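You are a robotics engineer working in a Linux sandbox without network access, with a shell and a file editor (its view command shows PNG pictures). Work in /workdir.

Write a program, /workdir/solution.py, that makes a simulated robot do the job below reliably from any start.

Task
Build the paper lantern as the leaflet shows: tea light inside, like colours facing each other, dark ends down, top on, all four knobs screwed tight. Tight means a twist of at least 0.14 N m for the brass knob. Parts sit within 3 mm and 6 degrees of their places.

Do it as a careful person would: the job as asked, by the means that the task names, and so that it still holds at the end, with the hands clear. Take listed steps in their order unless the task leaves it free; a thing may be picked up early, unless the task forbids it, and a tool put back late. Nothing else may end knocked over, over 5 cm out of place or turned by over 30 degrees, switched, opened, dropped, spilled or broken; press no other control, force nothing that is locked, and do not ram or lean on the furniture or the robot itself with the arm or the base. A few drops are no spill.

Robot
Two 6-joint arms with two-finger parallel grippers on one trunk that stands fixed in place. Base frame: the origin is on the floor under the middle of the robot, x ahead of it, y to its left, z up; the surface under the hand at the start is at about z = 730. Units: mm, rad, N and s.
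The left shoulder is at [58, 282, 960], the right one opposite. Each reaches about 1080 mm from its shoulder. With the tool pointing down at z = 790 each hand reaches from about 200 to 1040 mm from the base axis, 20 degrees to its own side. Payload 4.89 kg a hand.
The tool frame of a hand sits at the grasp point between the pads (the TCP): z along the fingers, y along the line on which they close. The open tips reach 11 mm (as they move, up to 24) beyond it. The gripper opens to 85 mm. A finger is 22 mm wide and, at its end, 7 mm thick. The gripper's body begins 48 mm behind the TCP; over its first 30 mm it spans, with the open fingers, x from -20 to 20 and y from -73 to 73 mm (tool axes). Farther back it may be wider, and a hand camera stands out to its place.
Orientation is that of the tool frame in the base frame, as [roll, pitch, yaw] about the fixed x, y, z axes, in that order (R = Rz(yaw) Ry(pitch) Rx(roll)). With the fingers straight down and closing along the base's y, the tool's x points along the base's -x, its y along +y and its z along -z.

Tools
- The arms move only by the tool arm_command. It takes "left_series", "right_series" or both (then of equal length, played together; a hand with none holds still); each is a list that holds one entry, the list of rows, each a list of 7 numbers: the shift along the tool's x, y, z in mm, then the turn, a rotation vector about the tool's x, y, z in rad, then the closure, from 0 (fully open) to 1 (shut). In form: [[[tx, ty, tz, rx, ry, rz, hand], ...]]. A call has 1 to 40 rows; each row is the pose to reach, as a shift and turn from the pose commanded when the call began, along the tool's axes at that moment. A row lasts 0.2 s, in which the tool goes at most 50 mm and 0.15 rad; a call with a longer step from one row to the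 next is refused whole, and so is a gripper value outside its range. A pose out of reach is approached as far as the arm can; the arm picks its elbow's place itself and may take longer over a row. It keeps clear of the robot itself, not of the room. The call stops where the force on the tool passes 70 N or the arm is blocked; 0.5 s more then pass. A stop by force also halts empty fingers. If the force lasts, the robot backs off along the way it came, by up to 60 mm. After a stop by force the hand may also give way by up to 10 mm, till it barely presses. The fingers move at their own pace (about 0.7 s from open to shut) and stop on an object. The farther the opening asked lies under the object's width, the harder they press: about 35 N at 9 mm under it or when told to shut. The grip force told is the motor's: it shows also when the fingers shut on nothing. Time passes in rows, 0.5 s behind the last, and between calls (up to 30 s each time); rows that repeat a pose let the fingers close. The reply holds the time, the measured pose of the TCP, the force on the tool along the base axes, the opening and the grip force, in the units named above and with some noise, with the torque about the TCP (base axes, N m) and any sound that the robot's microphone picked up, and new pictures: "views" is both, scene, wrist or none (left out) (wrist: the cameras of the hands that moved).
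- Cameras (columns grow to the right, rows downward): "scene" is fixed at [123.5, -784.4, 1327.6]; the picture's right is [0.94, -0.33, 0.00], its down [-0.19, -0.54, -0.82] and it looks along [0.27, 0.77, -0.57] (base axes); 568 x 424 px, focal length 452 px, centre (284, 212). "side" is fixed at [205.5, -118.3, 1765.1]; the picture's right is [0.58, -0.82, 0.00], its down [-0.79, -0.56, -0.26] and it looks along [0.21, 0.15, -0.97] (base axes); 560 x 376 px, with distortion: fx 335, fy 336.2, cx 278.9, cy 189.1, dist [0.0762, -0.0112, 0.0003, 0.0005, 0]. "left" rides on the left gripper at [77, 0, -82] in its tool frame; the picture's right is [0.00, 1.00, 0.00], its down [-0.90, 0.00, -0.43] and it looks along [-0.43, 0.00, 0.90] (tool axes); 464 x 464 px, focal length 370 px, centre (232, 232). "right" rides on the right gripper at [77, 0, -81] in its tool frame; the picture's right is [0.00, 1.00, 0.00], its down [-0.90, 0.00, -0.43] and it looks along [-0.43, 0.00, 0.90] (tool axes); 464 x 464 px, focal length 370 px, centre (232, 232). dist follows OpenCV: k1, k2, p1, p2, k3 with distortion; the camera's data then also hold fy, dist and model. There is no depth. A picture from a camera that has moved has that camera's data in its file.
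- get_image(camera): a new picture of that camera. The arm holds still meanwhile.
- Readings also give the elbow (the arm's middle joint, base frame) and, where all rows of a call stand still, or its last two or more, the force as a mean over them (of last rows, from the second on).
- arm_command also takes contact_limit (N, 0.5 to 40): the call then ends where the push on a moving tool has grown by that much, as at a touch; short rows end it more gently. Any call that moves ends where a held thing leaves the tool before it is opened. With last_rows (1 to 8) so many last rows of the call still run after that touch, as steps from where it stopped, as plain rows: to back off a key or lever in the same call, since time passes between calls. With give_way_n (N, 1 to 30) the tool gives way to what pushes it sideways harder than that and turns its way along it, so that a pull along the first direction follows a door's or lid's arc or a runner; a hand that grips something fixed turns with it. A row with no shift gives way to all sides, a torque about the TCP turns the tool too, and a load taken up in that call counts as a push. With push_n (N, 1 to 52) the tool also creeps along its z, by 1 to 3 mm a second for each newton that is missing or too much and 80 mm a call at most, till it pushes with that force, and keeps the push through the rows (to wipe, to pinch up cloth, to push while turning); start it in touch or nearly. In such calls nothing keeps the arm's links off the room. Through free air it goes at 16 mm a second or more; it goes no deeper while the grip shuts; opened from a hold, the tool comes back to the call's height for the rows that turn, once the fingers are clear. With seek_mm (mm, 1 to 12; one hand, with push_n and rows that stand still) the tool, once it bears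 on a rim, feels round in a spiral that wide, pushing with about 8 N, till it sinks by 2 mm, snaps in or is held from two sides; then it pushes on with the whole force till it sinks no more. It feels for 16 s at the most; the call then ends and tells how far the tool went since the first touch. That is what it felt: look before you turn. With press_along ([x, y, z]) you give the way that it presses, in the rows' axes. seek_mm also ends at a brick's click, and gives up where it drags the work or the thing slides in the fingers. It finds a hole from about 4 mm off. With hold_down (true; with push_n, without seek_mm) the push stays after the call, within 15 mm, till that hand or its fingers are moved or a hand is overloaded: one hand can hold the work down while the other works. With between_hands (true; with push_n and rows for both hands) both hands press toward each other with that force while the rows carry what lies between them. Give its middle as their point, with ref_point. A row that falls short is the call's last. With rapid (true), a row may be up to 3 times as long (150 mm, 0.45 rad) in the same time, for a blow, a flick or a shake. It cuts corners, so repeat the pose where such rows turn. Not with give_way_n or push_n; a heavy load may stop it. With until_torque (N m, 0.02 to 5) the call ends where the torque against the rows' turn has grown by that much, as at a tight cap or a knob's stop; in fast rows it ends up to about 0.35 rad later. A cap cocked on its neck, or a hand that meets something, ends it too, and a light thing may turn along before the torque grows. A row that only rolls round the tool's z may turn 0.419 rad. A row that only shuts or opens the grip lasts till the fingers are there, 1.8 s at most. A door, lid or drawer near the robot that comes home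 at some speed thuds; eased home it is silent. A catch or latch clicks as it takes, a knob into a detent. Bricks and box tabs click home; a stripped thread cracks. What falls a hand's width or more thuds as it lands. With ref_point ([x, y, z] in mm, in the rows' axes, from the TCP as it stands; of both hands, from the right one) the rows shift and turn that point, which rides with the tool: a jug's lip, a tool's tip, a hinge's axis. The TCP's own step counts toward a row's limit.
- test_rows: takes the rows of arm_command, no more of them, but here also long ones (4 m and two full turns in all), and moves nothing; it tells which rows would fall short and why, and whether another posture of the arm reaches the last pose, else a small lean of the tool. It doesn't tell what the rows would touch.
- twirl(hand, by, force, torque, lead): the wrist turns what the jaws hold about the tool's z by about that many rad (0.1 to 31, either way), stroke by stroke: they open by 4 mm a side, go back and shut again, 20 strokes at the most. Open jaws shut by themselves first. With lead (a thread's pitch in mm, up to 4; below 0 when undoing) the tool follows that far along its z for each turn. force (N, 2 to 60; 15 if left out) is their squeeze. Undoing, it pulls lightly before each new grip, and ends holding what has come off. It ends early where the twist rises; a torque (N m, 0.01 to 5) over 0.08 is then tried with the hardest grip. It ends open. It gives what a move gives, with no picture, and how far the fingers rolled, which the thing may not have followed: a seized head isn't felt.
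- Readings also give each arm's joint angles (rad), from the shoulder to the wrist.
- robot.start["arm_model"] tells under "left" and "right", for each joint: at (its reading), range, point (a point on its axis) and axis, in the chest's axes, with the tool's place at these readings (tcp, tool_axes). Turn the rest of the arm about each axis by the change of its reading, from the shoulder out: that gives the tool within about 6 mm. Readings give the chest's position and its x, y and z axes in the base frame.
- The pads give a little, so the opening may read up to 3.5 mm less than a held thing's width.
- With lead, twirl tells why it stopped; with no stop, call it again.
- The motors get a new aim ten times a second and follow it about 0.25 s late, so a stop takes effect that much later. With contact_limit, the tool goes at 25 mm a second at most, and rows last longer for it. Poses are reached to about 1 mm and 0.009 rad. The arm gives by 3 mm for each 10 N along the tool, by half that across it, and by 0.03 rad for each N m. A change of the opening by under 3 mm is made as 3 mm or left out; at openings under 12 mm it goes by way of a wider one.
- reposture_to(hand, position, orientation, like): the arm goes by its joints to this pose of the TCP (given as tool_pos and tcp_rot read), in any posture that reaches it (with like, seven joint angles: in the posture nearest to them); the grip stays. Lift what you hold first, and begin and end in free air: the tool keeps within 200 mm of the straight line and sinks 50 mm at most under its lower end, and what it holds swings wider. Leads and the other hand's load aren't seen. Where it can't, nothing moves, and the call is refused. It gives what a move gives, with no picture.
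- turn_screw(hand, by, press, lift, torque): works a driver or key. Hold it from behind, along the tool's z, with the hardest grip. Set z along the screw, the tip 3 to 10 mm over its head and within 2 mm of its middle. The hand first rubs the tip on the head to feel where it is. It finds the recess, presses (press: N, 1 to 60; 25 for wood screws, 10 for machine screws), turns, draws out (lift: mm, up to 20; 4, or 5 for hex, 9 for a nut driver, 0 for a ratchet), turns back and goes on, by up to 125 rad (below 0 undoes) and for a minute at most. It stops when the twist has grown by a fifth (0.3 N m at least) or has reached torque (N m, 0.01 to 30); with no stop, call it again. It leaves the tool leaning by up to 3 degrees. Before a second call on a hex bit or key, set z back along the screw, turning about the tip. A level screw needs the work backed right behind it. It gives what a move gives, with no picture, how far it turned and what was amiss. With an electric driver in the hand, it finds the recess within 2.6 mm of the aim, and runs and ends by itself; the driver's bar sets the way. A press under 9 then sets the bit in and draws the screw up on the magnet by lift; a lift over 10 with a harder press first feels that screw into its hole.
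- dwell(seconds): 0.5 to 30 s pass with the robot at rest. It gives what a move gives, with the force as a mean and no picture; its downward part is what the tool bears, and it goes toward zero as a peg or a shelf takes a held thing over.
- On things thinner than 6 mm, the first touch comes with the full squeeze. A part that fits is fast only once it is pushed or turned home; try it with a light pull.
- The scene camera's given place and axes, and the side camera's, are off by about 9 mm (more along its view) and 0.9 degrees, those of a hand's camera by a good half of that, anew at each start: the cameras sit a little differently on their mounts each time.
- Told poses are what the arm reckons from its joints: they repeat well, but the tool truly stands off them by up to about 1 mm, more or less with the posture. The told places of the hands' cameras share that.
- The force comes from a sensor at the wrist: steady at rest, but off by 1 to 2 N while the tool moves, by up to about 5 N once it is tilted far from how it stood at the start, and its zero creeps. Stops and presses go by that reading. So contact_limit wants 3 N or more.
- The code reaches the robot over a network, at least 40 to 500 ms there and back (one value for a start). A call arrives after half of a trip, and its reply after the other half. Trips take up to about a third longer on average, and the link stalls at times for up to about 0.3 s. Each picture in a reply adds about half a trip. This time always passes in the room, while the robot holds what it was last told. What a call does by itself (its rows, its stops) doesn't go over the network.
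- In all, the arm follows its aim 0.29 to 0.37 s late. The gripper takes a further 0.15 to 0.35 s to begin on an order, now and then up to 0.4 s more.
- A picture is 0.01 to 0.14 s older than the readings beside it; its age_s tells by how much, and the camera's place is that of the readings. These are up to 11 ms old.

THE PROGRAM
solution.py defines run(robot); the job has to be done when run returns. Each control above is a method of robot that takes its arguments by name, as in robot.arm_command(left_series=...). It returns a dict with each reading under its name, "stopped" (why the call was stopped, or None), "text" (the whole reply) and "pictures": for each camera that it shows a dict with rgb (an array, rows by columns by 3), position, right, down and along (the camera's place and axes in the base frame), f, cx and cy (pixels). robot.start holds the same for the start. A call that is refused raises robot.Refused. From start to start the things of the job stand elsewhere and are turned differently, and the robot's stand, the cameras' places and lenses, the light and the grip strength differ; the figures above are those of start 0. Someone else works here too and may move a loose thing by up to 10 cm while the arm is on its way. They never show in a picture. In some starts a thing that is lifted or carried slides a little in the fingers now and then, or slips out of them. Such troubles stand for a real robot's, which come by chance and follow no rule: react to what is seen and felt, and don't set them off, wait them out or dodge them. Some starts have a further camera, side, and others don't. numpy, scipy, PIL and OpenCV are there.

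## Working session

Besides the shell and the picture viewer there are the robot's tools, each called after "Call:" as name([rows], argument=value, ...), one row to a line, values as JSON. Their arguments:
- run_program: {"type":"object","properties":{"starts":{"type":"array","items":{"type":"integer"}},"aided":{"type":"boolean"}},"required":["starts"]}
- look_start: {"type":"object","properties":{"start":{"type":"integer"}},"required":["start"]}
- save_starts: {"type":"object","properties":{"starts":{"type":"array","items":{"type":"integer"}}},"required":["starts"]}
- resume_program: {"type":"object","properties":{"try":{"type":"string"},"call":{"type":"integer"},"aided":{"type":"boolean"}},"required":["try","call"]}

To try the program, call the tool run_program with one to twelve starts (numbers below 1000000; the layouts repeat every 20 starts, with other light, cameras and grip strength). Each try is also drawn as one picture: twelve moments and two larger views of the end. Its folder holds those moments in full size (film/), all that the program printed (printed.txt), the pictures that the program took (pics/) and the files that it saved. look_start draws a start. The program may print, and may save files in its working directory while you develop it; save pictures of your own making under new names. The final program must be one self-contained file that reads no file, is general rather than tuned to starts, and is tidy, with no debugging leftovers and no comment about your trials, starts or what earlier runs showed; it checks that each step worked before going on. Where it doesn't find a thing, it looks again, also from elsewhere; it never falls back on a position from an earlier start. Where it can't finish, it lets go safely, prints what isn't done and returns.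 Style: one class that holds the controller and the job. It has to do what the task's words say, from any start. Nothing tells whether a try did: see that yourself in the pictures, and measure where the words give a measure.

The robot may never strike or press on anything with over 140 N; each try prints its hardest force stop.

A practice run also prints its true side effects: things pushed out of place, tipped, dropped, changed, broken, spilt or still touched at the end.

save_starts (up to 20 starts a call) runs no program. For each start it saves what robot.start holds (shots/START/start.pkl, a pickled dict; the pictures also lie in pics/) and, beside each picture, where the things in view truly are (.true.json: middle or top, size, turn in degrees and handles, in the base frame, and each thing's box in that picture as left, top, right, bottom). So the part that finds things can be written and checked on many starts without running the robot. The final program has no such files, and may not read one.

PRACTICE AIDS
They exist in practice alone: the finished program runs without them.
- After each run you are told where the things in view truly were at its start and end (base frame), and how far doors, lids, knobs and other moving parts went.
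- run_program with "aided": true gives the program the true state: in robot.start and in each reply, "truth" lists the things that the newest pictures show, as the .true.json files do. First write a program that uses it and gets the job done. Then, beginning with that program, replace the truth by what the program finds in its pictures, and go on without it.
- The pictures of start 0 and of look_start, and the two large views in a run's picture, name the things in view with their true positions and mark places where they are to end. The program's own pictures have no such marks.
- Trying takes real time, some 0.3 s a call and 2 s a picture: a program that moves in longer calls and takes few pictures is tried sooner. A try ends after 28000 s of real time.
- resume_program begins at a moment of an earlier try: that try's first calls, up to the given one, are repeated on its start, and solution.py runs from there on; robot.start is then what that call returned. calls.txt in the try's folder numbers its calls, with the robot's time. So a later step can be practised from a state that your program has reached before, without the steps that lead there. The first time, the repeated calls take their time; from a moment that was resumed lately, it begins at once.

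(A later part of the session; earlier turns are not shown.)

```bash
cd /workdir && sed -n 1,320p src/f_ctl.py
```

```text
# -------------------------------------------------------------------------------------- the job

class Trouble(Exception):
    """Something didn't work out; it may be tried again."""


class LanternBuilder:
    """The controller of both arms, and the job. One hand works at a time; the other one is parked."""

    PARKED = {"left": hand_down(480, 450, 1080), "right": hand_down(480, -450, 1080)}
    OUTLOOKS = [(x, y) for x in (420, 620) for y in (0, -220, 220, -420, 420)]
    SURVEY_HEIGHT = 1090.0
    HOVER = 45.0
    MAX_YAW = 2.4
    TRIES = 6
    TIGHT = 0.2

    def __init__(self, robot):
        self.robot = robot
        self.reply = robot.start
        self.arms = {hand: Record(hand=hand, aim=self.tool(hand), closure=0.0, mount_fix=np.eye(4),
                                  table=TABLE_HEIGHT) for hand in HANDS}
        self.arm = self.arms["right"]
        self.held = None
        self.lantern = None
        self.built = [(BASE, shift())]
        self.things = []
        self.rack = None
        self.slot_colours = {}

    # ---------------------------------------------------------------------------------- moving

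    def tool(self, hand=None):
        hand = hand or self.arm.hand
        frame = shift(*self.reply[hand + "_tool_pos"])
        frame[:3, :3] = Rotation.from_euler("xyz", self.reply[hand + "_tcp_rot"]).as_matrix()
        return frame

    def opening(self):
        return self.reply[self.arm.hand + "_grip_width"]

    def series(self, frames):
        changes = [inverse(self.arm.aim) @ frame for frame in frames]
        rows = [[*map(float, change[:3, 3]), *map(float, turn_of(change)), self.arm.closure] for change in changes]
        return {self.arm.hand + "_series": [rows]}

    def drive(self, *goals, step=45.0, rest=0, **options):
        """Moves the tool in straight lines through the goals. Tells whether it got to the last one."""
        frames = []
        for start, goal in zip([self.arm.aim, *goals], goals):
            change = inverse(start) @ goal
            count = int(np.ceil(max(length(change[:3, 3]) / step, length(turn_of(change)) / 0.14, 1)))
            frames += [start @ pose(change[:3, 3] * share, turn_of(change) * share)
                       for share in np.arange(1, count + 1) / count]
        frames += frames[-1:] * rest
        for first in range(0, len(frames), 40):
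            chunk = frames[first:first + 40]
            self.reply = self.robot.arm_command(**self.series(chunk), **options)
            stopped = self.reply["stopped"] or ""
            arrived = not stopped and "out of reach" not in self.reply["text"]
            # The commanded pose isn't told; in free air the measured one scatters around it.
            share = 1.0 if not arrived else 0.0 if options else 0.25
            miss = inverse(chunk[-1]) @ self.tool()
            self.arm.aim = chunk[-1] @ pose(share * miss[:3, 3], share * turn_of(miss))
            if self.held and ("left the tool" in stopped or self.opening() < self.held.part.width / 2):
                name, self.held = self.held.part.name, None
                raise Trouble(f"the {name} slipped out of the fingers")
            if not arrived:
                return False
        return True

    def feel(self, goal, limit, step=1.0):
        """Moves gently and stops at a touch. Tells whether the way was free."""
        return self.drive(goal, step=step, contact_limit=limit)

    def grip(self, opening):
        self.arm.closure = float(np.clip(1 - opening / FULL_OPENING, 0, 1))
        self.drive(self.arm.aim, rest=2)

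    def clear_height(self, tool):
        """The TCP height at which the hand, turned like this, and its load pass over all the work."""
        solids = [(tool, hand_blocks(self.opening())), *self.load(tool)]
        ceiling = skin(solids_of(assembly(self.built), shift(z=self.arm.table)), 200)[:, 2].max() + 15
        return tool[2, 3] + ceiling - skin(solids, 200)[:, 2].min()

    def route(self, goal):
        """Up, across and down; the halfway pose makes the wrist turn the way that it can."""
        start = self.arm.aim
        height = max(self.clear_height(start), self.clear_height(goal))
        up, over = (at_height(tool, max(height, tool[2, 3])) for tool in (start, goal))
        halfway = hand_down(*(up[:3, 3] + over[:3, 3]) / 2, (hand_yaw(up) + hand_yaw(over)) / 2,
                            (hand_lean(up) + hand_lean(over)) / 2)
        return [up, halfway, over, goal]

    def can_reach(self, goal):
        return "every row is in reach" in self.robot.test_rows(**self.series(self.route(goal)))["text"]

    def travel(self, goal):
        if not self.drive(*self.route(goal), rest=2):
            raise Trouble("the arm was stopped on its way")

    def park(self):
        self.travel(self.PARKED[self.arm.hand])

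    def use(self, hand):
        if hand != self.arm.hand:
            self.park()
            self.arm = self.arms[hand]
            if self.lantern is not None:
                self.lantern = at_height(self.lantern, self.arm.table)

    def load(self, tool):
        return solids_of(self.held.part, tool @ self.held.frame) if self.held else []

    # ---------------------------------------------------------------------------------- seeing

    def shoot(self):
        picture = self.robot.get_image(camera=self.arm.hand)["pictures"][self.arm.hand]
        return make_shot(picture, self.tool(), self.opening(), self.arm.mount_fix)

    def look(self, target, height, yaw=0.0, lean=CAMERA_LEAN):
        """A picture of target from above, with the lean nearest to the given one that the arm reaches."""
        for change in (0, -0.2, 0.2, -0.45, 0.4, -0.7):
            tool = viewpoint(np.asarray(target, float), height, yaw, lean + change)
            if self.can_reach(tool):
                self.travel(tool)
                return self.shoot()
        raise Trouble("the camera doesn't reach the place")

    def survey(self, near):
        """Pictures of the table from high up: above near first, then all over."""
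        if not self.held:
            self.arm.closure = 0.0
        own_side = 1 if self.arm.hand == "left" else -1
        places = sorted(self.OUTLOOKS, key=lambda place: length(np.subtract(place, near[:2])))
        for x, y in [near[:2], *places]:
            if y * own_side > -250:
                try:
                    yield self.look((x, y, self.arm.table), self.SURVEY_HEIGHT)
                except Trouble:
                    continue

    def scan(self, shot, part, z, **options):
        """The fits of a level part anywhere in a picture, the best first."""
        middle = on_plane(shot, shot.centre, z)
        return find(shot, part, z, middle, 0.65 * length(middle - shot.camera[:3, 3]), **options)

    def calibrate(self):
        """Finds the base, and from several views of it the camera's true mount and the table's height."""
        near = (500, 0) if self.lantern is None else self.lantern[:2, 3]
        for shot in self.survey(near):
            rough = find_base(shot, on_plane(shot, shot.centre, TABLE_HEIGHT), 280)
            if rough is not None:
                break
        else:
            raise Trouble("the base wasn't found")
        shots, frames = [], []
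        for yaw, lean, y, height in ((0, CAMERA_LEAN, 0, 965), (1.5, 0, 0, 960), (0, 0, 70, 960),
                                     (0, -0.3, 0, 940), (0, 0, -70, 960), (-1.5, 0, 0, 960)):
            shots.append(self.look((rough[0, 3], rough[1, 3] + y, TABLE_HEIGHT + 50), height, yaw, lean))
            frames.append(find_base(shots[-1], rough[:3, 3], 35, yaw_of(rough), 0.08))
            if frames[-1] is None:
                raise Trouble("the base was lost from view")
        mount_fix, base, supports = solve_mount(shots, frames)
        if min(supports) < 0.65:
            raise Trouble("the views of the base disagree")
        self.arm.mount_fix, self.arm.table, self.lantern = mount_fix, base[2, 3], base

    def sight_lantern(self, shot):
        """Refines the lantern's pose. Tells whether it is about where it was."""
        screens = self.load(shot.tool)
        whole = fit([shot], assembly(self.built), self.lantern, [3, 3, 0, 0, 0, 0.03], 8, screens)
        if whole.support < 0.5:
            return False
        screens += self.lantern_solids(whole.frame)[1:]
        self.lantern = fit([shot], BASE, whole.frame, [0.5, 0.5, 0, 0, 0, 0.006], 2.5, screens).frame
        return True

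    def find_lantern(self):
        for shot in self.survey(self.lantern[:3, 3]):
            fits = self.scan(shot, assembly(self.built), self.arm.table, yaw=yaw_of(self.lantern),
                             screens=self.load(shot.tool))
            if fits and fits[0].support > 0.55:
                self.lantern = upright(*fits[0].frame[:2, 3], self.arm.table, yaw_of(fits[0].frame))
                return
        raise Trouble("the lantern wasn't found")

    def lantern_solids(self, frame=None):
        return solids_of(assembly(self.built), self.lantern if frame is None else frame)

    def spot_rack(self, shot):
        yaw = -np.pi / 2 if self.rack is None else yaw_of(self.rack)
        fits = self.scan(shot, FULL_RACK, self.arm.table, yaw=yaw)
        if not fits or fits[0].support < (0.6 if self.rack is None else 0.35):
            return False
        self.rack = fits[0].frame
        return True

    def read_rack(self):
        """Finds the rack and tells its panels' colours apart, in a view that shows their like faces."""
        if not any(map(self.spot_rack, self.survey(self.lantern[:2, 3] + (0, 220)))):
            raise Trouble("the panel rack wasn't found")
        shot = self.look(self.rack[:3, 3] + (0, 0, 80), 990, wrap(yaw_of(self.rack) + np.pi / 2, np.pi), -0.05)
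        if not self.spot_rack(shot):
            raise Trouble("the panel rack was lost from view")
        tints = np.array([panel_tint(shot, self.rack @ slot, solids_of(FULL_RACK, self.rack)) for slot in RACK_SLOTS])
        if not np.diff(np.sort(tints))[1] > 0.03 or np.isnan(tints).any():
            raise Trouble("the panels' colours aren't clear")
        self.slot_colours = dict(enumerate(np.where(tints > np.median(tints), "orange", "pink")))
        self.note(shot, PANEL)

    def spot(self, shot, part):
        """The loose parts of one kind that a picture shows."""
        table = self.arm.table
        if part is KNOB:
            frames = [shift(*middle) @ shift(z=-KNOB.waist) for middle in brass_spots(shot, table + KNOB.waist)]
        elif part is PANEL:
            slots = self.slot_colours if self.spot_rack(shot) else {}
            fits = {slot: settle([shot], PANEL, self.rack @ RACK_SLOTS[slot]) for slot in slots}
            return [Record(part=PANEL, frame=self.rack @ RACK_SLOTS[slot], colour=slots[slot], slot=slot)
                    for slot in slots if fits[slot].support > 0.5]
        else:
            fits = self.scan(shot, part, table + BOARD_HEIGHT * (part in (LIGHT, POST)), count=4 + 12 * (part is POST))
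            frames = [result.frame for result in fits if result.support > 0.6 and result.count > 0.4 * len(part.marks)]
        things = []
        for frame in frames:
            if part is not HOLDER:
                frame = along_ray(shot, part, frame, self.ground(frame[:3, 3]) - frame[2, 3])
            if self.in_view(shot, part, frame) and all(length((frame - t.frame)[:3, 3]) > 15 for t in things):
                things.append(Record(part=part, frame=frame, colour=None))
        return things

    def ground(self, point):
        """The height of the table at a point, or of the holder's board."""
        on_board = any(gap(thing.frame, HOLDER.solids[0][1], [(*point[:2], self.arm.table)]) < 2
                       for thing in self.known(HOLDER))
        return self.arm.table + BOARD_HEIGHT * on_board

    def in_view(self, shot, part, frame):
        """Whether a place is in the picture, beside the lantern and not hidden by it."""
        middle = apply(frame, [(0, 0, part.height / 2)])
        tall = 22 if len(self.built) < 3 else WALL_HEIGHT + 30
        return visible(shot, middle, [(self.lantern, np.array([block(68, 68, -5, tall)]))], 15)[0]

    def note(self, shot, part):
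        """Brings the list of loose things up to date for one kind of part; gives those that were seen."""
        seen = self.spot(shot, part)
        self.things = seen + [thing for thing in self.things if thing.part is not part or not (
            self.in_view(shot, part, thing.frame) or any(length((thing.frame - s.frame)[:3, 3]) < 15 for s in seen))]
        return seen

    def take_stock(self):
        """Notes the holder and what stands on it and around it."""
        for shot in self.survey(self.lantern[:2, 3] + (20, -230)):
            for part in (HOLDER, LIGHT, POST, KNOB):
                self.note(shot, part)
            holders, posts = self.known(HOLDER), self.known(POST)
            if holders and posts:
                if apply(inverse(holders[0].frame), posts[0].frame[:3, 3])[1] < 0:
                    holders[0].frame = holders[0].frame @ spin(z=np.pi)
                return
        raise Trouble("the holder with the posts wasn't found")

    def known(self, part, colour=None):
        things = [thing for thing in self.things if thing.part is part and thing.colour == colour]
        return sorted(things, key=lambda thing: length((thing.frame - self.lantern)[:2, 3]))

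    def locate(self, step, near):
        """A step's part and a picture of it from close above; it is sought all over if it isn't where it was."""
        survey = self.survey(near)
        for _ in range(20):
            things = self.known(step.part, step.colour)
            if not things:
                shot = next(survey, None)
                if shot is None:
                    break
                self.note(shot, step.part)
                continue
            middle = apply(things[0].frame, (0, 0, step.part.height))
            self.things.remove(things[0])
            try:
                shot = self.look(middle, max(middle[2] + 150, self.arm.table + 220))
            except Trouble:
                continue
            for thing in self.note(shot, step.part):
                if thing.colour == step.colour and length(thing.frame[:2, 3] - middle[:2]) < 25:
                    return thing, shot
        raise Trouble(f"no {step.part.name} was found")

    def sight_load(self, shot):
        """Measures how the part sits in the fingers."""
        part = self.held.part
        spread = [0.7, 0.4, 1, 0.005, 0.01 * (part is not LIGHT), 0.005 * (part.period > 0)]
        if part is PANEL:
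            spread = [0, 0.4, 0, 0.005, 0, 0.005]
        result = fit([shot], part, shot.tool @ self.held.frame, spread, 5.5, pivot=part.grip - 14)
        self.held.frame = inverse(shot.tool) @ result.frame
        return result

    # --------------------------------------------------------------------------------- picking

    def obstacles(self, but):
        """Points on all that the hand has to keep clear of. The room beyond the parts isn't known."""
        things = [thing for thing in self.things if thing is not but]
        solids = [solid for thing in things for solid in solids_of(thing.part, thing.frame)]
        far = max(self.lantern[0, 3] + 150, but.frame[0, 3]) + 45
        beyond = [(far + 0.35 * z, y, self.arm.table + z) for y in range(-600, 601, 20) for z in range(0, 280, 20)]
        points = np.vstack([skin([*self.lantern_solids(), *solids], 6), beyond])
        return points[points[:, 2] > self.ground(but.frame[:3, 3]) + 3]

    def clearance(self, tool, part, points):
        """The least distance, up to 15 mm, from the opened hand to the points or the table."""
        blocks = hand_blocks(part.width + 18)
        near = points[length(points - tool[:3, 3]) < 360]
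        return min(gap(tool, blocks, near), 15.0)

    def plan_grasp(self, thing, points):
        """The tool pose that takes a standing part from straight above with the most room, if there is one."""
```

```bash
cd /workdir && sed -n 320,610p src/f_ctl.py; cat devtail.py mk.sh lg.sh dev.py
```

```text
        """The tool pose that takes a standing part from straight above with the most room, if there is one."""
        part, frame = thing.part, thing.frame
        yaws = yaw_of(frame) + np.arange(-4, 5) * part.period if part.period else np.arange(-9, 10) * np.pi / 12
        tools = [hand_down(*apply(frame, (0, 0, part.grip)), yaw) for yaw in yaws if abs(yaw) < self.MAX_YAW]
        rooms = [self.clearance(tool, part, points) for tool in tools]
        for k in np.argsort([2 * abs(hand_yaw(tool)) - room for tool, room in zip(tools, rooms)])[:4]:
            if rooms[k] > 0.5 and self.can_reach(tools[k]):
                return Record(tool=tools[k], rest=None)
        return None

    def plan_transfer(self, thing, points):
        """A grasp, and a pose that sets the part down in the middle of the holder, turned up if it can be."""
        part, frame = thing.part, thing.frame
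        middle = apply(frame, (0, 0, part.waist))
        holder = self.known(HOLDER)[0].frame
        lying = abs(frame[2, 2]) < 0.5
        heading = np.arctan2(frame[1, 2], frame[0, 2])
        circle_yaws = np.arange(-9, 10) * np.pi / 12
        yaws = [yaw for yaw in heading + np.arange(-2, 3) * np.pi if abs(yaw) < self.MAX_YAW] if lying else circle_yaws
        over = part.width / 2 if lying else min(part.waist, part.height - part.waist) if frame[2, 2] < 0 else part.waist
        plans = []
        for yaw in yaws:
            slant = np.arctan2(frame[:2, 2] @ (np.cos(yaw), np.sin(yaw)), frame[2, 2])
            for turn in {np.clip(slant, -np.pi / 2, np.pi / 2).round(2), 0.0}:
                for lean in np.arange(-0.7, 0.91, 0.1):
                    if -0.71 < lean - turn < 0.91 and abs(turn) + abs(lean) + lying > 0.05:
                        cost = 3 * abs(slant - turn) + lean ** 2 + (lean - turn - 0.1) ** 2 + 0.1 * abs(yaw)
                        plans.append((cost, yaw, lean, turn, slant - turn))
        for _, yaw, lean, turn, left in sorted(plans):
            under = part.waist if abs(left) < 0.5 else part.width / 2
            bite = min(8.0, *((height - 1.5 - FINGER_HALF_WIDTH * abs(np.sin(angle))) / np.cos(angle)
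                              for height, angle in ((over, lean), (under, lean - turn))))
            back = shift(z=bite - tip_depth(part.width))
            tool = hand_down(*middle, yaw, lean) @ back
            if bite < 0.5 or self.clearance(tool, part, points) < 3 or not self.can_reach(tool):
                continue
            rests = [hand_down(*apply(holder, (x, 0, BOARD_HEIGHT + under)), rest_yaw, lean - turn) @ back
                     for x in (0, -40, 40) for rest_yaw in circle_yaws[3:-3:3]]
            raised = points[points[:, 2] > holder[2, 3] + BOARD_HEIGHT + 3]
            rests.sort(key=lambda rest: 2 * abs(hand_yaw(rest)) - self.clearance(rest, part, raised))
            for rest in rests[:5]:
                if self.clearance(rest, part, raised) > 3 and self.can_reach(rest):
                    return Record(tool=tool, rest=rest)
        raise Trouble(f"there is no way to take the {part.name}")

    def close_in(self, thing, shot):
        """Hovers over a part and measures it again. Gives the plan for taking it."""
        part = thing.part
        points = self.obstacles(thing)
        self.arm.closure = 1 - (part.width + 18) / FULL_OPENING
        for _ in range(4):
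            plan = (stands(thing.frame) and self.plan_grasp(thing, points)) or self.plan_transfer(thing, points)
            self.travel(shift(z=self.HOVER) @ plan.tool)
            seen = examine([shot, self.shoot()], part, thing.frame)
            if seen.support < 0.45:
                raise Trouble(f"the {part.name} is no longer where it was")
            change, thing.frame = seen.frame @ inverse(thing.frame), seen.frame
            if length(turn_of(change)) < 0.3:
                head = apply(change, plan.tool[:3, 3])
                plan.tool = hand_down(*head, hand_yaw(plan.tool) + yaw_of(change), hand_lean(plan.tool))
                return plan
        raise Trouble(f"it isn't clear how the {part.name} lies")

    def pick(self, thing, tool):
        part = thing.part
        self.drive(shift(z=32) @ tool, step=15)
        if not self.feel(tool, 5, step=5) and self.tool()[2, 3] > tool[2, 3] + 2.5:
            raise Trouble(f"the fingers met something on the way to the {part.name}")
        self.grip(0)
        if not -min(3.5, part.width / 2) < self.opening() - part.width < 3:
            raise Trouble(f"the fingers didn't close on the {part.name}")
        frame = upright(*thing.frame[:3, 3], hand_yaw(tool)) if stands(thing.frame) else thing.frame
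        self.held = Record(part=part, frame=inverse(self.tool()) @ frame, origin=tool)
        self.things.remove(thing)
        for limit in (8, 15):
            if self.feel(shift(z=36) @ tool, limit, step=5):
                return
        raise Trouble(f"the {part.name} is stuck")

    def release(self):
        width, self.held = self.opening(), None
        self.grip(width + 12)
        self.drive(shift(z=self.HOVER) @ self.arm.aim, step=10, rest=2)

    def set_down(self, tool):
        self.travel(shift(z=self.HOVER) @ tool)
        self.feel(shift(z=4) @ tool, 4, step=5)
        self.feel(shift(z=-8) @ self.arm.aim, 3)
        thing = Record(part=self.held.part, frame=self.tool() @ self.held.frame, colour=None)
        self.release()
        return thing

    def fetch(self, step):
        """Takes a step's part from straight above; one that can't be taken so is first put where it can."""
        for _ in range(5):
            thing, shot = self.locate(step, self.arm.aim[:3, 3] if step.tries else self.lantern[:3, 3] + step.near)
            plan = self.close_in(thing, shot)
            self.pick(thing, plan.tool)
            if plan.rest is None:
                return thing
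            self.things.append(self.set_down(plan.rest))
        raise Trouble(f"the {step.part.name} couldn't be stood up")

    # --------------------------------------------------------------------------------- mounting

    def tool_for(self, frame):
        return frame @ inverse(self.held.frame)

    def height_over(self, seat):
        return (self.tool() @ self.held.frame)[2, 3] - seat[2, 3]

    def seat_of(self, step):
        """A step's seat, turned among its like turns so that the camera is near the robot's side."""
        seat = self.lantern @ step.seat
        return seat @ spin(z=wrap(yaw_of(seat) + 0.3, step.part.period or np.pi / 2) - 0.3 - yaw_of(seat))

    def line_up(self, step):
        """Brings the part over its seat and measures both. Gives the picture."""
        for _ in range(3):
            seat = self.seat_of(step)
            inward = np.sign(apply(inverse(seat), self.lantern[:3, 3])[1])
            self.travel(self.tool_for(seat @ shift(*np.multiply(step.part.peek, (1, inward, 1)))))
            shot = self.shoot()
            self.sight_load(shot)
            if self.sight_lantern(shot):
                return shot
            self.find_lantern()
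        raise Trouble("the seat isn't in view")

    def poise(self, frame):
        """Brings the held part to a pose, and corrects once if the arm ends beside it."""
        self.drive(self.tool_for(frame), step=15, rest=1)
        error = self.tool_for(frame) @ inverse(self.tool())
        if length((apply(error, frame[:3, 3]) - frame[:3, 3])[:2]) > 0.7:
            self.drive(shift(z=3) @ error @ self.arm.aim, error @ self.arm.aim, step=1.5, rest=1, contact_limit=3)

    def enter_rods(self, step, radius):
        """Lowers a part onto the tips of its rods, feeling around within radius. Gives the seat if it went on."""
        for angle in [None, *np.arange(6 * (radius > 0)) * np.pi / 3]:
            seat = self.seat_of(step) @ (shift() if angle is None else shift(radius * np.cos(angle), radius * np.sin(angle)))
            tips = at_height(seat, self.arm.table + ROD_HEIGHT)
            self.poise(shift(z=4) @ tips)
            self.feel(shift(z=-12) @ self.arm.aim, 6)
            if self.height_over(tips) < -3:
                return seat
            self.drive(self.tool_for(shift(z=4) @ tips), step=3)
        return None

    def groove_mouth(self, step, shot):
        """The middle between the heads of the two grooves that take a panel, each post as it really stands."""
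        seat, grooves = self.seat_of(step), []
        for x in (50, -50):
            post = seat @ shift(x, 0, SOCKET_FLOOR - BASE_HEIGHT)
            others = [solid for solid in self.lantern_solids() if length((solid[0] - post)[:3, 3]) > 5]
            post = fit([shot], POST, post, [0.7, 0.7, 0.5, 0.003, 0.003, 0.05], 3.5, others + self.load(shot.tool)).frame
            grooves.append(apply(post, (-np.sign(x) * 7.4, 0, POST_HEIGHT)))
        across = grooves[0] - grooves[1]
        return upright(*np.mean(grooves, axis=0)[:2], self.arm.table + WALL_HEIGHT, np.arctan2(across[1], across[0]))

    def enter_grooves(self, step, shot):
        """Lowers a panel into its grooves, one corner first, so that each corner can be felt in by itself."""
        mouth, offsets = self.groove_mouth(step, shot), np.zeros(2)
        nudges = [iter((0.6, -0.6, 1.2, -1.2)) for _ in offsets]

        def panel(z, tilt=0.0):
            return mouth @ upright(0, offsets.mean(), z, (offsets[0] - offsets[1]) / 88) @ spin(y=tilt)

        while not np.isnan(offsets).any():
            self.poise(panel(5, 0.045))
            entered = self.feel(shift(z=-11) @ self.arm.aim, 3)
            corners = apply(inverse(mouth) @ self.tool() @ self.held.frame, [(44, 0, 0), (-44, 0, 0)])
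            if entered:
                offsets[:] = corners[:, 1]
                self.feel(self.tool_for(panel(-10)), 5)
                return panel(BASE_HEIGHT - WALL_HEIGHT)
            self.drive(shift(z=11) @ self.arm.aim, step=3)
            stuck = int(corners[0, 2] < -2)
            offsets[0] = corners[0, 1]
            offsets[stuck] = next(nudges[stuck], np.nan)
        return None

    def slide_home(self, seat):
        """Slides the held part down until it bears on its seat."""
        for limit in (5, 7, 9):
            if self.height_over(seat) > 8:
                self.feel(self.tool_for(shift(z=6) @ seat), limit, step=4)
        for limit in (4, 8):
            self.feel(at_height(self.arm.aim, self.tool_for(seat)[2, 3] - 5), limit)
            if self.height_over(seat) < 2.5:
                return
        if self.height_over(seat) > 6:
            raise Trouble(f"the {self.held.part.name} jams above its seat")

    def screw_tight(self):
        """Turns a knob until the twist rises, and once more to see that it stays."""
        self.held = None
        for _ in range(8):
            self.reply = self.robot.twirl(hand=self.arm.hand, by=31, lead=THREAD_PITCH, torque=self.TIGHT)
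            self.arm.aim = self.tool()
            if "rose to the torque" in (self.reply["stopped"] or "") and abs(self.reply["fingers rolled"]) < 1:
                return
        raise Trouble("the knob doesn't come tight")

    def mount(self, step):
        part = step.part
        for radius in (0, 1.2, 2.2):
            shot = self.line_up(step)
            if part is LIGHT:
                seat = self.seat_of(step)
                self.poise(shift(z=14) @ seat)
            else:
                seat = self.enter_grooves(step, shot) if part is PANEL else self.enter_rods(step, radius)
            if seat is not None:
                break
        else:
            raise Trouble(f"the {part.name} doesn't go in")
        if part is KNOB:
            self.screw_tight()
        else:
            self.slide_home(seat)
        self.release()

    def is_seated(self, step, shot):
        """Whether the picture shows the step's part down on its seat."""
        part, seat = step.part, self.seat_of(step)
        spread = [0.6, 0.6, 4, 0.005, 0.005, 0.04 * (part.period > 0)]
        result = fit([shot], part, seat, spread, 5.5, self.lantern_solids())
        return result.support > 0.45 and abs(result.values[2]) < 3.5

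    # ---------------------------------------------------------------------------------- the job

    def back_off(self):
        """Lifts the hand straight out of the work; an empty hand opens first."""
        height = self.clear_height(self.arm.aim)
        if self.arm.aim[2, 3] < height:
            if not self.held:
                self.grip(min(self.opening() + 12, FULL_OPENING))
            self.drive(at_height(self.arm.aim, height), step=6)

    def persist(self, action, *arguments):
        for remaining in reversed(range(self.TRIES)):
            try:
                return action(*arguments)
            except Trouble as trouble:
                print(f"{trouble}; {'trying again' if remaining else 'giving up'}")
                with suppress(Trouble):
                    self.back_off()
                if not remaining:
                    raise

    def carry_out(self, step):
        step.tries += 1
        if not self.held:
            step.thing = self.fetch(step)
        self.mount(step)
        if not self.is_seated(step, self.shoot()):
            print(f"the {step.part.name} isn't seen on its seat")
        self.built.append((step.part, step.seat))
        if step.part is PANEL:
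            del self.slot_colours[step.thing.slot]

    def build(self):
        steps = leaflet()
        for step in steps:
            step.tries, step.near = -1, np.array({TOP.name: (170, 20, 0), PANEL.name: (0, 220, 0)}.get(step.part.name, (20, -230, 0)))
        try:
            self.use("left")
            self.persist(self.calibrate)
            self.persist(self.read_rack)
            self.use("right")
            self.persist(self.calibrate)
            self.persist(self.take_stock)
            while steps:
                self.use(steps[0].hand)
                self.persist(self.carry_out, steps[0])
                steps.pop(0)
            print("The lantern is built.")
        except Trouble:
            print("Not done:", ", ".join(step.part.name for step in steps))
            if self.held:
                self.set_down(self.held.origin)
        self.park()


def run(robot):
    LanternBuilder(robot).build()

import pickle as _pk, traceback as _tb
np.set_printoptions(precision=2, suppress=True, linewidth=200)
_log = open('log.txt', 'w')
def L(*a):
    print(*a, file=_log); _log.flush()
_fit = fit
class Dev(LanternBuilder):
    n_shot = 0
    def where(self):
        return '/'.join(f.name for f in _tb.extract_stack()[:-2] if f.name in vars(LanternBuilder) and f.name not in ('build','persist','carry_out','drive','feel'))
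    def shoot(self):
        hand=self.arm.hand
        r = self.robot.get_image(camera=hand); picture = r["pictures"][hand]
        self.truth = r.get('truth')
        _pk.dump(dict(pic=picture, tool=self.tool(), opening=self.opening(), fix=self.arm.mount_fix, hand=hand, tag=self.where(), truth=self.truth,
                      lantern=self.lantern, nbuilt=len(self.built), table=self.arm.table, held=self.held and (self.held.part.name, self.held.frame)), open(f's{self.n_shot:03d}.pkl','wb'))
        L(f'  shot {self.n_shot} {self.where()} t={self.reply["t"]}', self.tool()[:3,3], f'{hand_yaw(self.tool()):.2f} {hand_lean(self.tool()):.2f}')
        self.n_shot += 1
        return make_shot(picture, self.tool(), self.opening(), self.arm.mount_fix)
    def drive(self, *g, **k):
        try: return super().drive(*g, **k)
        finally:
            r=self.reply; h=self.arm.hand
            if r['stopped'] or r.get('heard') or 'out of reach' in r['text']:
                L(f'    stop {self.where()} t={r["t"]}', self.tool()[:3,3], 'goal', g[-1][:3,3], 'F', r[h+'_contact_force'], 'w', self.opening(), (r['stopped'] or 'REACH?')[14:80], r.get('heard') or '')
    def carry_out(self, step):
        L('STEP', step.part.name, step.colour, 't', self.reply['t'])
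        try: return super().carry_out(step)
        except Trouble as t:
            L('TROUBLE', t); raise
    def sight_load(self, shot):
        before=self.held.frame
        r = super().sight_load(shot); d=inverse(before)@self.held.frame
        tr=''
        if self.truth:
            P=self.held.part; hh={'tea light':18,'top':23}.get(P.name,P.height/2); c=apply(shot.tool@before,(0,0,hh))
            t=min(self.truth,key=lambda t:length(np.array(t['centre'])-c))
            tr=('TRUE', t['name'][-5:], (shot.tool@before)[:3,:3].T@(np.array(t['centre'])-c-(0,0,730-self.arm.table)), 'tilt', t['tilt'])
        L('    load', d[:3,3], 1000*turn_of(d), f'sup {r.support:.2f}', *tr); return r
    def sight_lantern(self, shot):
        before=self.lantern; r = super().sight_lantern(shot); d=inverse(before)@self.lantern
        L('    lantern', r, d[:2,3], round(1000*yaw_of(d),1), f'sup {support(shot, assembly(self.built), self.lantern, self.load(shot.tool)):.2f}'); return r
    def pick(self, thing, tool):
        L('    pick', thing.frame[:3,3], 'axis', thing.frame[:3,2], 'tool', tool[:3,3], f'{hand_yaw(tool):.2f} {hand_lean(tool):.2f}'); super().pick(thing, tool)
        L('    picked w', self.opening())
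    def slide_home(self, seat):
        super().slide_home(seat); L(f'    home {self.height_over(seat):.1f}')
    def screw_tight(self):
        z=self.tool()[2,3]; h=self.held.frame; super().screw_tight(); L(f'    screwed from {z:.1f} foot', (self.tool()@h)[2,3]-self.arm.table, self.reply['fingers rolled'], 't', self.reply['t'])
    def is_seated(self, step, shot):
        global fit
        def f(*a, **k):
            r=_fit(*a,**k); L('    seated', r.values[:3], f'sup {r.support:.2f} n {r.count:.0f}'); return r
        fit=f
        try: return super().is_seated(step, shot)
        finally: fit=_fit
_examine=examine
def examine(shots, part, frame):
    r=_examine(shots, part, frame); L('    examine', r.frame[:3,3]-frame[:3,3], 'axis', r.frame[:3,2], f'sup {r.support:.2f}', [round(float(support(s,part,r.frame)),2) for s in shots]); return r
def run(robot):
    Dev(robot).build()
#!/bin/bash
cd /workdir
if [ "$1" = final ]; then cat src/[a-f]_*.py > solution.py; else cat src/[a-f]_*.py devtail.py > solution.py; fi
python3 -m py_compile solution.py && wc -l solution.py
#!/bin/bash
# usage: lg.sh run from_pattern n
sed 's/the force on the tool changed by as much as/F/; s/ (\(left\|right\) hand): / /; s/F was a.*//; s/  */ /g; s/mount\///; s/fetch\///; s/slide_home\/slide_home/slide/; s/sight_load\///' runs/$1/log.txt | grep -v calibrate | awk -v pat="$2" '$0~pat{p=1} p' | head -${3:-40} | cut -c1-170
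import pickle, glob, cv2, numpy as np, sys, time
from scipy.spatial.transform import Rotation
def load_src(*names):
    g={}
    exec('\n'.join(open(f).read() for f in sorted(glob.glob('/workdir/src/[a-e]_*.py'))), g)
    return g
G=load_src(); globals().update({k:v for k,v in G.items() if not k.startswith('__')})
np.set_printoptions(precision=3, suppress=True, linewidth=170)
def tool_of(r,h):
    T=np.eye(4); T[:3,:3]=Rotation.from_euler('xyz',r[h+'_tcp_rot']).as_matrix(); T[:3,3]=r[h+'_tool_pos']; return T
def old_shot(path,h='right',fix=np.eye(4)):
    r,pic=pickle.load(open(path,'rb'))
    return make_shot(pic,tool_of(r,h),r[h+'_grip_width'],fix)
def draw(shot, items, sc=2, crop=None):
    im=cv2.resize(np.clip(shot.rgb,0,255).astype(np.uint8)[:,:,::-1],None,fx=sc,fy=sc,interpolation=cv2.INTER_CUBIC)
    allp=[]
    for it in items:
        part,frame=it[:2]; screens=it[2] if len(it)>2 else ()
        m=match_edges(shot,part,frame,1.5,screens)
        if not len(m.weight): continue
        px=project(shot,apply(frame,m.points)); allp.append(px)
        for p,w,o in zip(px,m.weight,m.offset):
            cv2.circle(im,tuple(int(v) for v in ((p+0.5)*sc-0.5)*16),12,(0,255,0) if w>0.3 and abs(o)<0.9 else (0,0,255),-1,cv2.LINE_AA,4)
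    if crop and allp:
        c=(np.vstack(allp).min(0)+np.vstack(allp).max(0))/2*sc
        im=cv2.getRectSubPix(im,(crop,crop),tuple(map(float,np.round(c)+0.5)))
    return im
def sheet(ims,cols,path='/workdir/v/a.png'):
    H=max(i.shape[0] for i in ims);W=max(i.shape[1] for i in ims)
    ims=[cv2.copyMakeBorder(i,0,H-i.shape[0],0,W-i.shape[1],0) for i in ims]
    while len(ims)%cols: ims.append(ims[0]*0)
    cv2.imwrite(path,np.vstack([np.hstack(ims[i:i+cols]) for i in range(0,len(ims),cols)]))
def ortho(shot,frame,half,res):
    g=np.arange(-half,half,res)+res/2
    P=np.stack([*np.meshgrid(g,-g),np.zeros((len(g),len(g)))],-1)
    return cv2.remap(shot.rgb,project(shot,apply(frame,P)).astype(np.float32),None,cv2.INTER_CUBIC).clip(0,255).astype(np.uint8)[:,:,::-1].copy()
def load_run(d):
    out=[]
    for f in sorted(glob.glob(d+'/s[0-9]*.pkl')):
        k=pickle.load(open(f,'rb')); s=make_shot(k['pic'],k['tool'],k['opening'],k['fix']); s.meta=k; s.name=f; out.append(s)
    return out
def load_shot(f):
    k=pickle.load(open(f,'rb')); s=make_shot(k['pic'],k['tool'],k['opening'],k['fix']); s.meta=k; s.name=f; return s
```

View /workdir/start0/pics/000_scene.png

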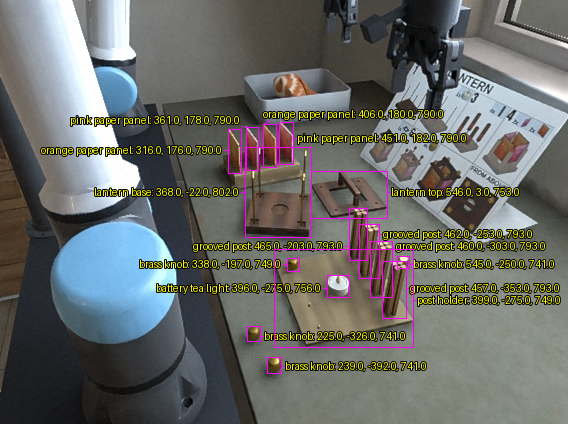

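```bash
cd /workdir && ls runs | tr '\n' ' '; ls runs/016_start23 | head -20; ls shots | tr '\n' ' '; cat shots/0/pics/*scene*.true.json | head -60; nproc; free -g
```

```text
002_start0 003_start4 004_start4 005_start1 006_start0 006_start13 006_start26 006_start47 006_start5 006_start9 007_start1 008_start1 009_start1 010_start1 011_start1 012_start0 012_start2 012_start3 012_start4 012_start5 012_start6 012_start7 012_start8 013_start24 013_start45 014_start21 014_start22 015_start21 015_start22 016_start21 016_start22 016_start23 016_start25 016_start27 016_start28 calls.txt
film
film.png
log.txt
pics
printed.txt
s000.pkl
s001.pkl
s002.pkl
s003.pkl
s004.pkl
s005.pkl
s006.pkl
s007.pkl
s008.pkl
s009.pkl
s010.pkl
s011.pkl
s012.pkl
s013.pkl
0 1 10 11 12 13 14 15 16 17 18 19 2 3 4 5 6 7 8 9 {"time_s": 0.0, "things": [{"name": "lantern base", "centre": [368.0, -22.0, 802.0], "size": [136.0, 136.0, 145.0], "yaw": -113.0, "tilt": 0, "foot_top_z": [730.0, 875.0], "box": [245, 147, 311, 237]}, {"name": "battery tea light", "centre": [396.0, -275.0, 756.0], "size": [38.0, 38.0, 36.0], "yaw": -93.0, "tilt": 0, "foot_top_z": [738.0, 774.0], "box": [327, 275, 349, 297]}, {"name": "grooved post", "centre": [465.0, -203.0, 793.0], "size": [18.0, 18.0, 110.0], "yaw": -93.0, "tilt": 0, "foot_top_z": [738.0, 848.0], "box": [349, 208, 367, 260]}, {"name": "grooved post", "centre": [462.0, -253.0, 793.0], "size": [18.0, 18.0, 110.0], "yaw": -93.0, "tilt": 0, "foot_top_z": [738.0, 848.0], "box": [359, 224, 379, 278]}, {"name": "grooved post", "centre": [460.0, -303.0, 793.0], "size": [18.0, 18.0, 110.0], "yaw": -93.0, "tilt": 0, "foot_top_z": [738.0, 848.0], "box": [370, 241, 392, 297]}, {"name": "grooved post", "centre": [457.0, -353.0, 793.0], "size": [18.0, 18.0, 110.0], "yaw": -93.0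, "tilt": 0, "foot_top_z": [738.0, 848.0], "box": [382, 261, 406, 318]}, {"name": "orange paper panel", "centre": [316.0, 176.0, 790.0], "size": [88.0, 2.0, 104.0], "yaw": -87.0, "tilt": 0, "foot_top_z": [738.0, 842.0], "box": [228, 129, 241, 173]}, {"name": "pink paper panel", "centre": [361.0, 178.0, 790.0], "size": [88.0, 2.0, 104.0], "yaw": -87.0, "tilt": 0, "foot_top_z": [738.0, 842.0], "box": [246, 127, 258, 170]}, {"name": "orange paper panel", "centre": [406.0, 180.0, 790.0], "size": [88.0, 2.0, 104.0], "yaw": -87.0, "tilt": 0, "foot_top_z": [738.0, 842.0], "box": [263, 124, 276, 167]}, {"name": "pink paper panel", "centre": [451.0, 182.0, 790.0], "size": [88.0, 2.0, 104.0], "yaw": -87.0, "tilt": 0, "foot_top_z": [738.0, 842.0], "box": [279, 122, 293, 164]}, {"name": "lantern top", "centre": [546.0, 3.0, 753.0], "size": [136.0, 136.0, 46.0], "yaw": -92.0, "tilt": 0, "foot_top_z": [730.0, 776.0], "box": [311, 171, 387, 218]}, {"name": "brass knob", "centre": [338.0, -197.0, 749.0], "size": [21.0, 21.0, 22.0], "yaw": -93.0, "tilt": 0, "foot_top_z": [738.0, 759.0], "box": [287, 258, 299, 271]}, {"name": "brass knob", "centre": [545.0, -250.0, 741.0], "size": [21.0, 21.0, 22.0], "yaw": 116.0, "tilt": 0, "foot_top_z": [730.0, 751.0], "box": [397, 256, 409, 268]}, {"name": "brass knob", "centre": [239.0, -392.0, 741.0], "size": [21.0, 21.0, 22.0], "yaw": -152.0, "tilt": 0, "foot_top_z": [730.0, 751.0], "box": [267, 357, 281, 373]}, {"name": "brass knob", "centre": [225.0, -326.0, 741.0], "size": [21.0, 21.0, 22.0], "yaw": 133.0, "tilt": 0, "foot_top_z": [730.0, 751.0], "box": [247, 326, 260, 341]}, {"name": "post holder", "centre": [399.0, -275.0, 749.0], "size": [200.0, 190.0, 38.0], "yaw": -93.0, "tilt": 0, "foot_top_z": [730.0, 768.0], "box": [274, 249, 413, 347]}]}2
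               total        used        free      shared  buff/cache   available
Mem:               3           0           3           0           0           3
Swap:              0           0           0
```

```bash
cd /workdir && grep -h -B1 -A0 "load" runs/016_start2[2378]/log.txt | grep -E "load \[" | sed 's/  */ /g' | cut -c1-150 | awk '{print}' | head -70; grep -c "enter_grooves" runs/016_*/log.txt
```

```text
 load [ 0.73 -0.97 -0.09] [-1.57 0. -0. ] sup 0.57 TRUE light [-0.08 -1.1 -0.47] tilt 0
 load [ 0.87 -0.34 0.55] [-1.76 -3.63 0.02] sup 0.91 TRUE post [ 1.2 -0.06 -1.3 ] tilt 0
 load [-0.62 -0.18 -0.12] [-2.95 5.1 0.3 ] sup 0.90 TRUE post [-0.16 0.52 -0.82] tilt 0
 load [ 0.34 -0.99 -0.42] [ 1.73 -4.08 0.7 ] sup 0.79 TRUE post [ 1.61 -0.13 -2.67] tilt 0
 load [-0.85 0.31 -1.29] [ 4.38 0.03 -0.43] sup 0.83 TRUE post [ 0.09 0.51 -2.95] tilt 0
 load [0. 0.4 0. ] [ 5.05 -0. -1.89] sup 0.81 TRUE panel [-1.81 0.09 -0.4 ] tilt 0
 load [-0. -0.03 0. ] [ 2.31 -0. 0.62] sup 0.60 TRUE panel [-0.79 0.45 -0.78] tilt 0
 load [0. 0.36 0. ] [ 5.9 0. -3.36] sup 0.79 TRUE panel [-1.15 -0.13 -0.36] tilt 0
 load [ 1.04 -0.23 -0.44] [ 0.2 -0. 0. ] sup 0.90 TRUE light [ 0.7 -0.14 -0.95] tilt 0
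 load [ 0.19 -0.33 0.28] [-1.81 0.71 0.42] sup 0.94 TRUE post [ 0.83 -0.71 0.04] tilt 0
 load [ 0.37 -0.39 0.39] [-5.93 -0.14 0.5 ] sup 0.95 TRUE post [ 1.05 -0.4 -0.44] tilt 0
 load [-0.57 -0.42 0.16] [-6.18 3.86 0.55] sup 0.96 TRUE post [-0.55 -0.24 0.25] tilt 0
 load [-0.38 -0.34 0.49] [-0.89 4.97 0.5 ] sup 0.92 TRUE post [ 0.2 -0.09 0.48] tilt 0
 load [ 0. -0.39 0. ] [ 3.32 0. -1.91] sup 0.62 TRUE panel [-0.08 0.27 -9.19] tilt 0
 load [ 0. -0.14 0. ] [ 1.11 -0. -1.21] sup 0.58 TRUE panel [ 1.76 0.42 -7.88] tilt 3
 load [0. 0.33 0. ] [ 0.78 -0. -1.18] sup 0.55 TRUE panel [ 1.51 0.51 -7.9 ] tilt 4
 load [-0. -0.05 0. ] [-0.81 0. -0.3 ] sup 0.57 TRUE panel [ 1.84 0.07 -7.91] tilt 4
 load [ 0. -0.17 0. ] [-0.71 0. 0.09] sup 0.58 TRUE panel [ 0.82 0.88 -7.1 ] tilt 3
 load [ 0. -0.19 0. ] [ 0.63 -0. -0.74] sup 0.55 TRUE panel [ 1.36 0.37 -7.39] tilt 3
 load [-0. 0.21 0. ] [-1.12 0. -0.34] sup 0.56 TRUE panel [ 0.76 0.35 -6.6 ] tilt 4
 load [ 0. -0.1 0. ] [-0.32 -0. 0.92] sup 0.60 TRUE panel [ 0.08 0.43 -6.39] tilt 3
 load [0. 0.18 0. ] [ 1.27 0. -1.21] sup 0.57 TRUE panel [ 1.02 0.37 -7.3 ] tilt 4
 load [ 0. -0.25 0. ] [ 0.17 0. -0.17] sup 0.58 TRUE panel [ 0.86 0.64 -6.8 ] tilt 3
 load [0. 0.08 0. ] [-1.15 0. 0.69] sup 0.59 TRUE panel [ 1.11 1.2 -6.71] tilt 4
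 load [0. 0.02 0. ] [-0.11 0. 0.57] sup 0.62 TRUE panel [-0.11 0.77 -6.2 ] tilt 3
 load [0. 0.18 0. ] [ 1.13 -0. -0.59] sup 0.57 TRUE panel [ 1.08 0.72 -6.19] tilt 3
 load [-0. -0.04 0. ] [3.25 0. 0.94] sup 0.42 TRUE panel [ 4.76 0.77 -10.82] tilt 9
 load [0. 0.04 0. ] [-0.38 0. 1.61] sup 0.39 TRUE panel [ 5.73 0.83 -11.51] tilt 10
 load [-0. 0.15 0. ] [-0.12 -0. -0.44] sup 0.41 TRUE panel [ 6.04 0.6 -11.06] tilt 11
 load [ 0. -0.24 0. ] [-0.48 0. 0.27] sup 0.38 TRUE panel [ 7.03 0.92 -10.99] tilt 12
 load [0. 0.07 0. ] [-1.35 0. 0.71] sup 0.41 TRUE panel [ 7.32 0.16 -10.82] tilt 12
 load [ 0.27 -0.02 0.14] [-0.02 0. 0. ] sup 0.25 TRUE light [-0.29 0.6 -6.74] tilt 0
 load [ 0.1 -0.11 0.37] [ 0.07 -0. 0. ] sup 0.27 TRUE light [-0.79 0.6 -6.78] tilt 0
 load [-0.15 -0.03 -0.22] [0.02 0. 0. ] sup 0.23 TRUE light [-1.19 0.2 -7.14] tilt 0
 load [ 0.03 -0.09 -0.03] [ 0.08 -0. -0. ] sup 0.23 TRUE light [-1.41 0.02 -6.83] tilt 0
 load [0.2 0.04 0.32] [-0.06 -0. 0. ] sup 0.35 TRUE light [-0.96 -0.17 -6.6 ] tilt 0
 load [ 0.24 -0.02 0.46] [0.15 0. 0. ] sup 0.40 TRUE light [-0.77 0.67 -6.82] tilt 0
 load [ 0.93 -0.63 -0.45] [-0.27 0. 0. ] sup 0.95 TRUE light [-0.43 -0.26 -0.69] tilt 0
 load [-0.64 -0.31 -1.83] [-1.71 -1.92 0.2 ] sup 0.83 TRUE post [ 0.31 -0.49 -5.09] tilt 0
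 load [-0.16 0.17 0.67] [-1.73 4.04 -0.15] sup 0.84 TRUE post [-0.82 0.14 -0.84] tilt 0
 load [-0.23 0.03 0.04] [-0.49 2.7 -0.12] sup 0.98 TRUE post [-0.88 0.62 -0.8 ] tilt 0
 load [-0.16 -0.2 0.07] [-1.89 2.46 -0.05] sup 0.95 TRUE post [-0.63 0.18 -0.65] tilt 0
 load [-0.27 0.04 -0. ] [ 0.23 2.49 -0.09] sup 0.91 TRUE post [-0.86 0.13 -0.11] tilt 0
 load [-0.32 -0.2 -0.15] [-1.6 1.87 0.5 ] sup 0.88 TRUE post [-0.59 0.19 -0.91] tilt 0
 load [0.54 0.08 0.33] [ 0.63 -2.05 0.15] sup 0.89 TRUE post [-0.67 0.41 0.24] tilt 1
runs/016_start21/log.txt:0
runs/016_start22/log.txt:1
runs/016_start23/log.txt:148
runs/016_start25/log.txt:0
runs/016_start27/log.txt:0
runs/016_start28/log.txt:0
```

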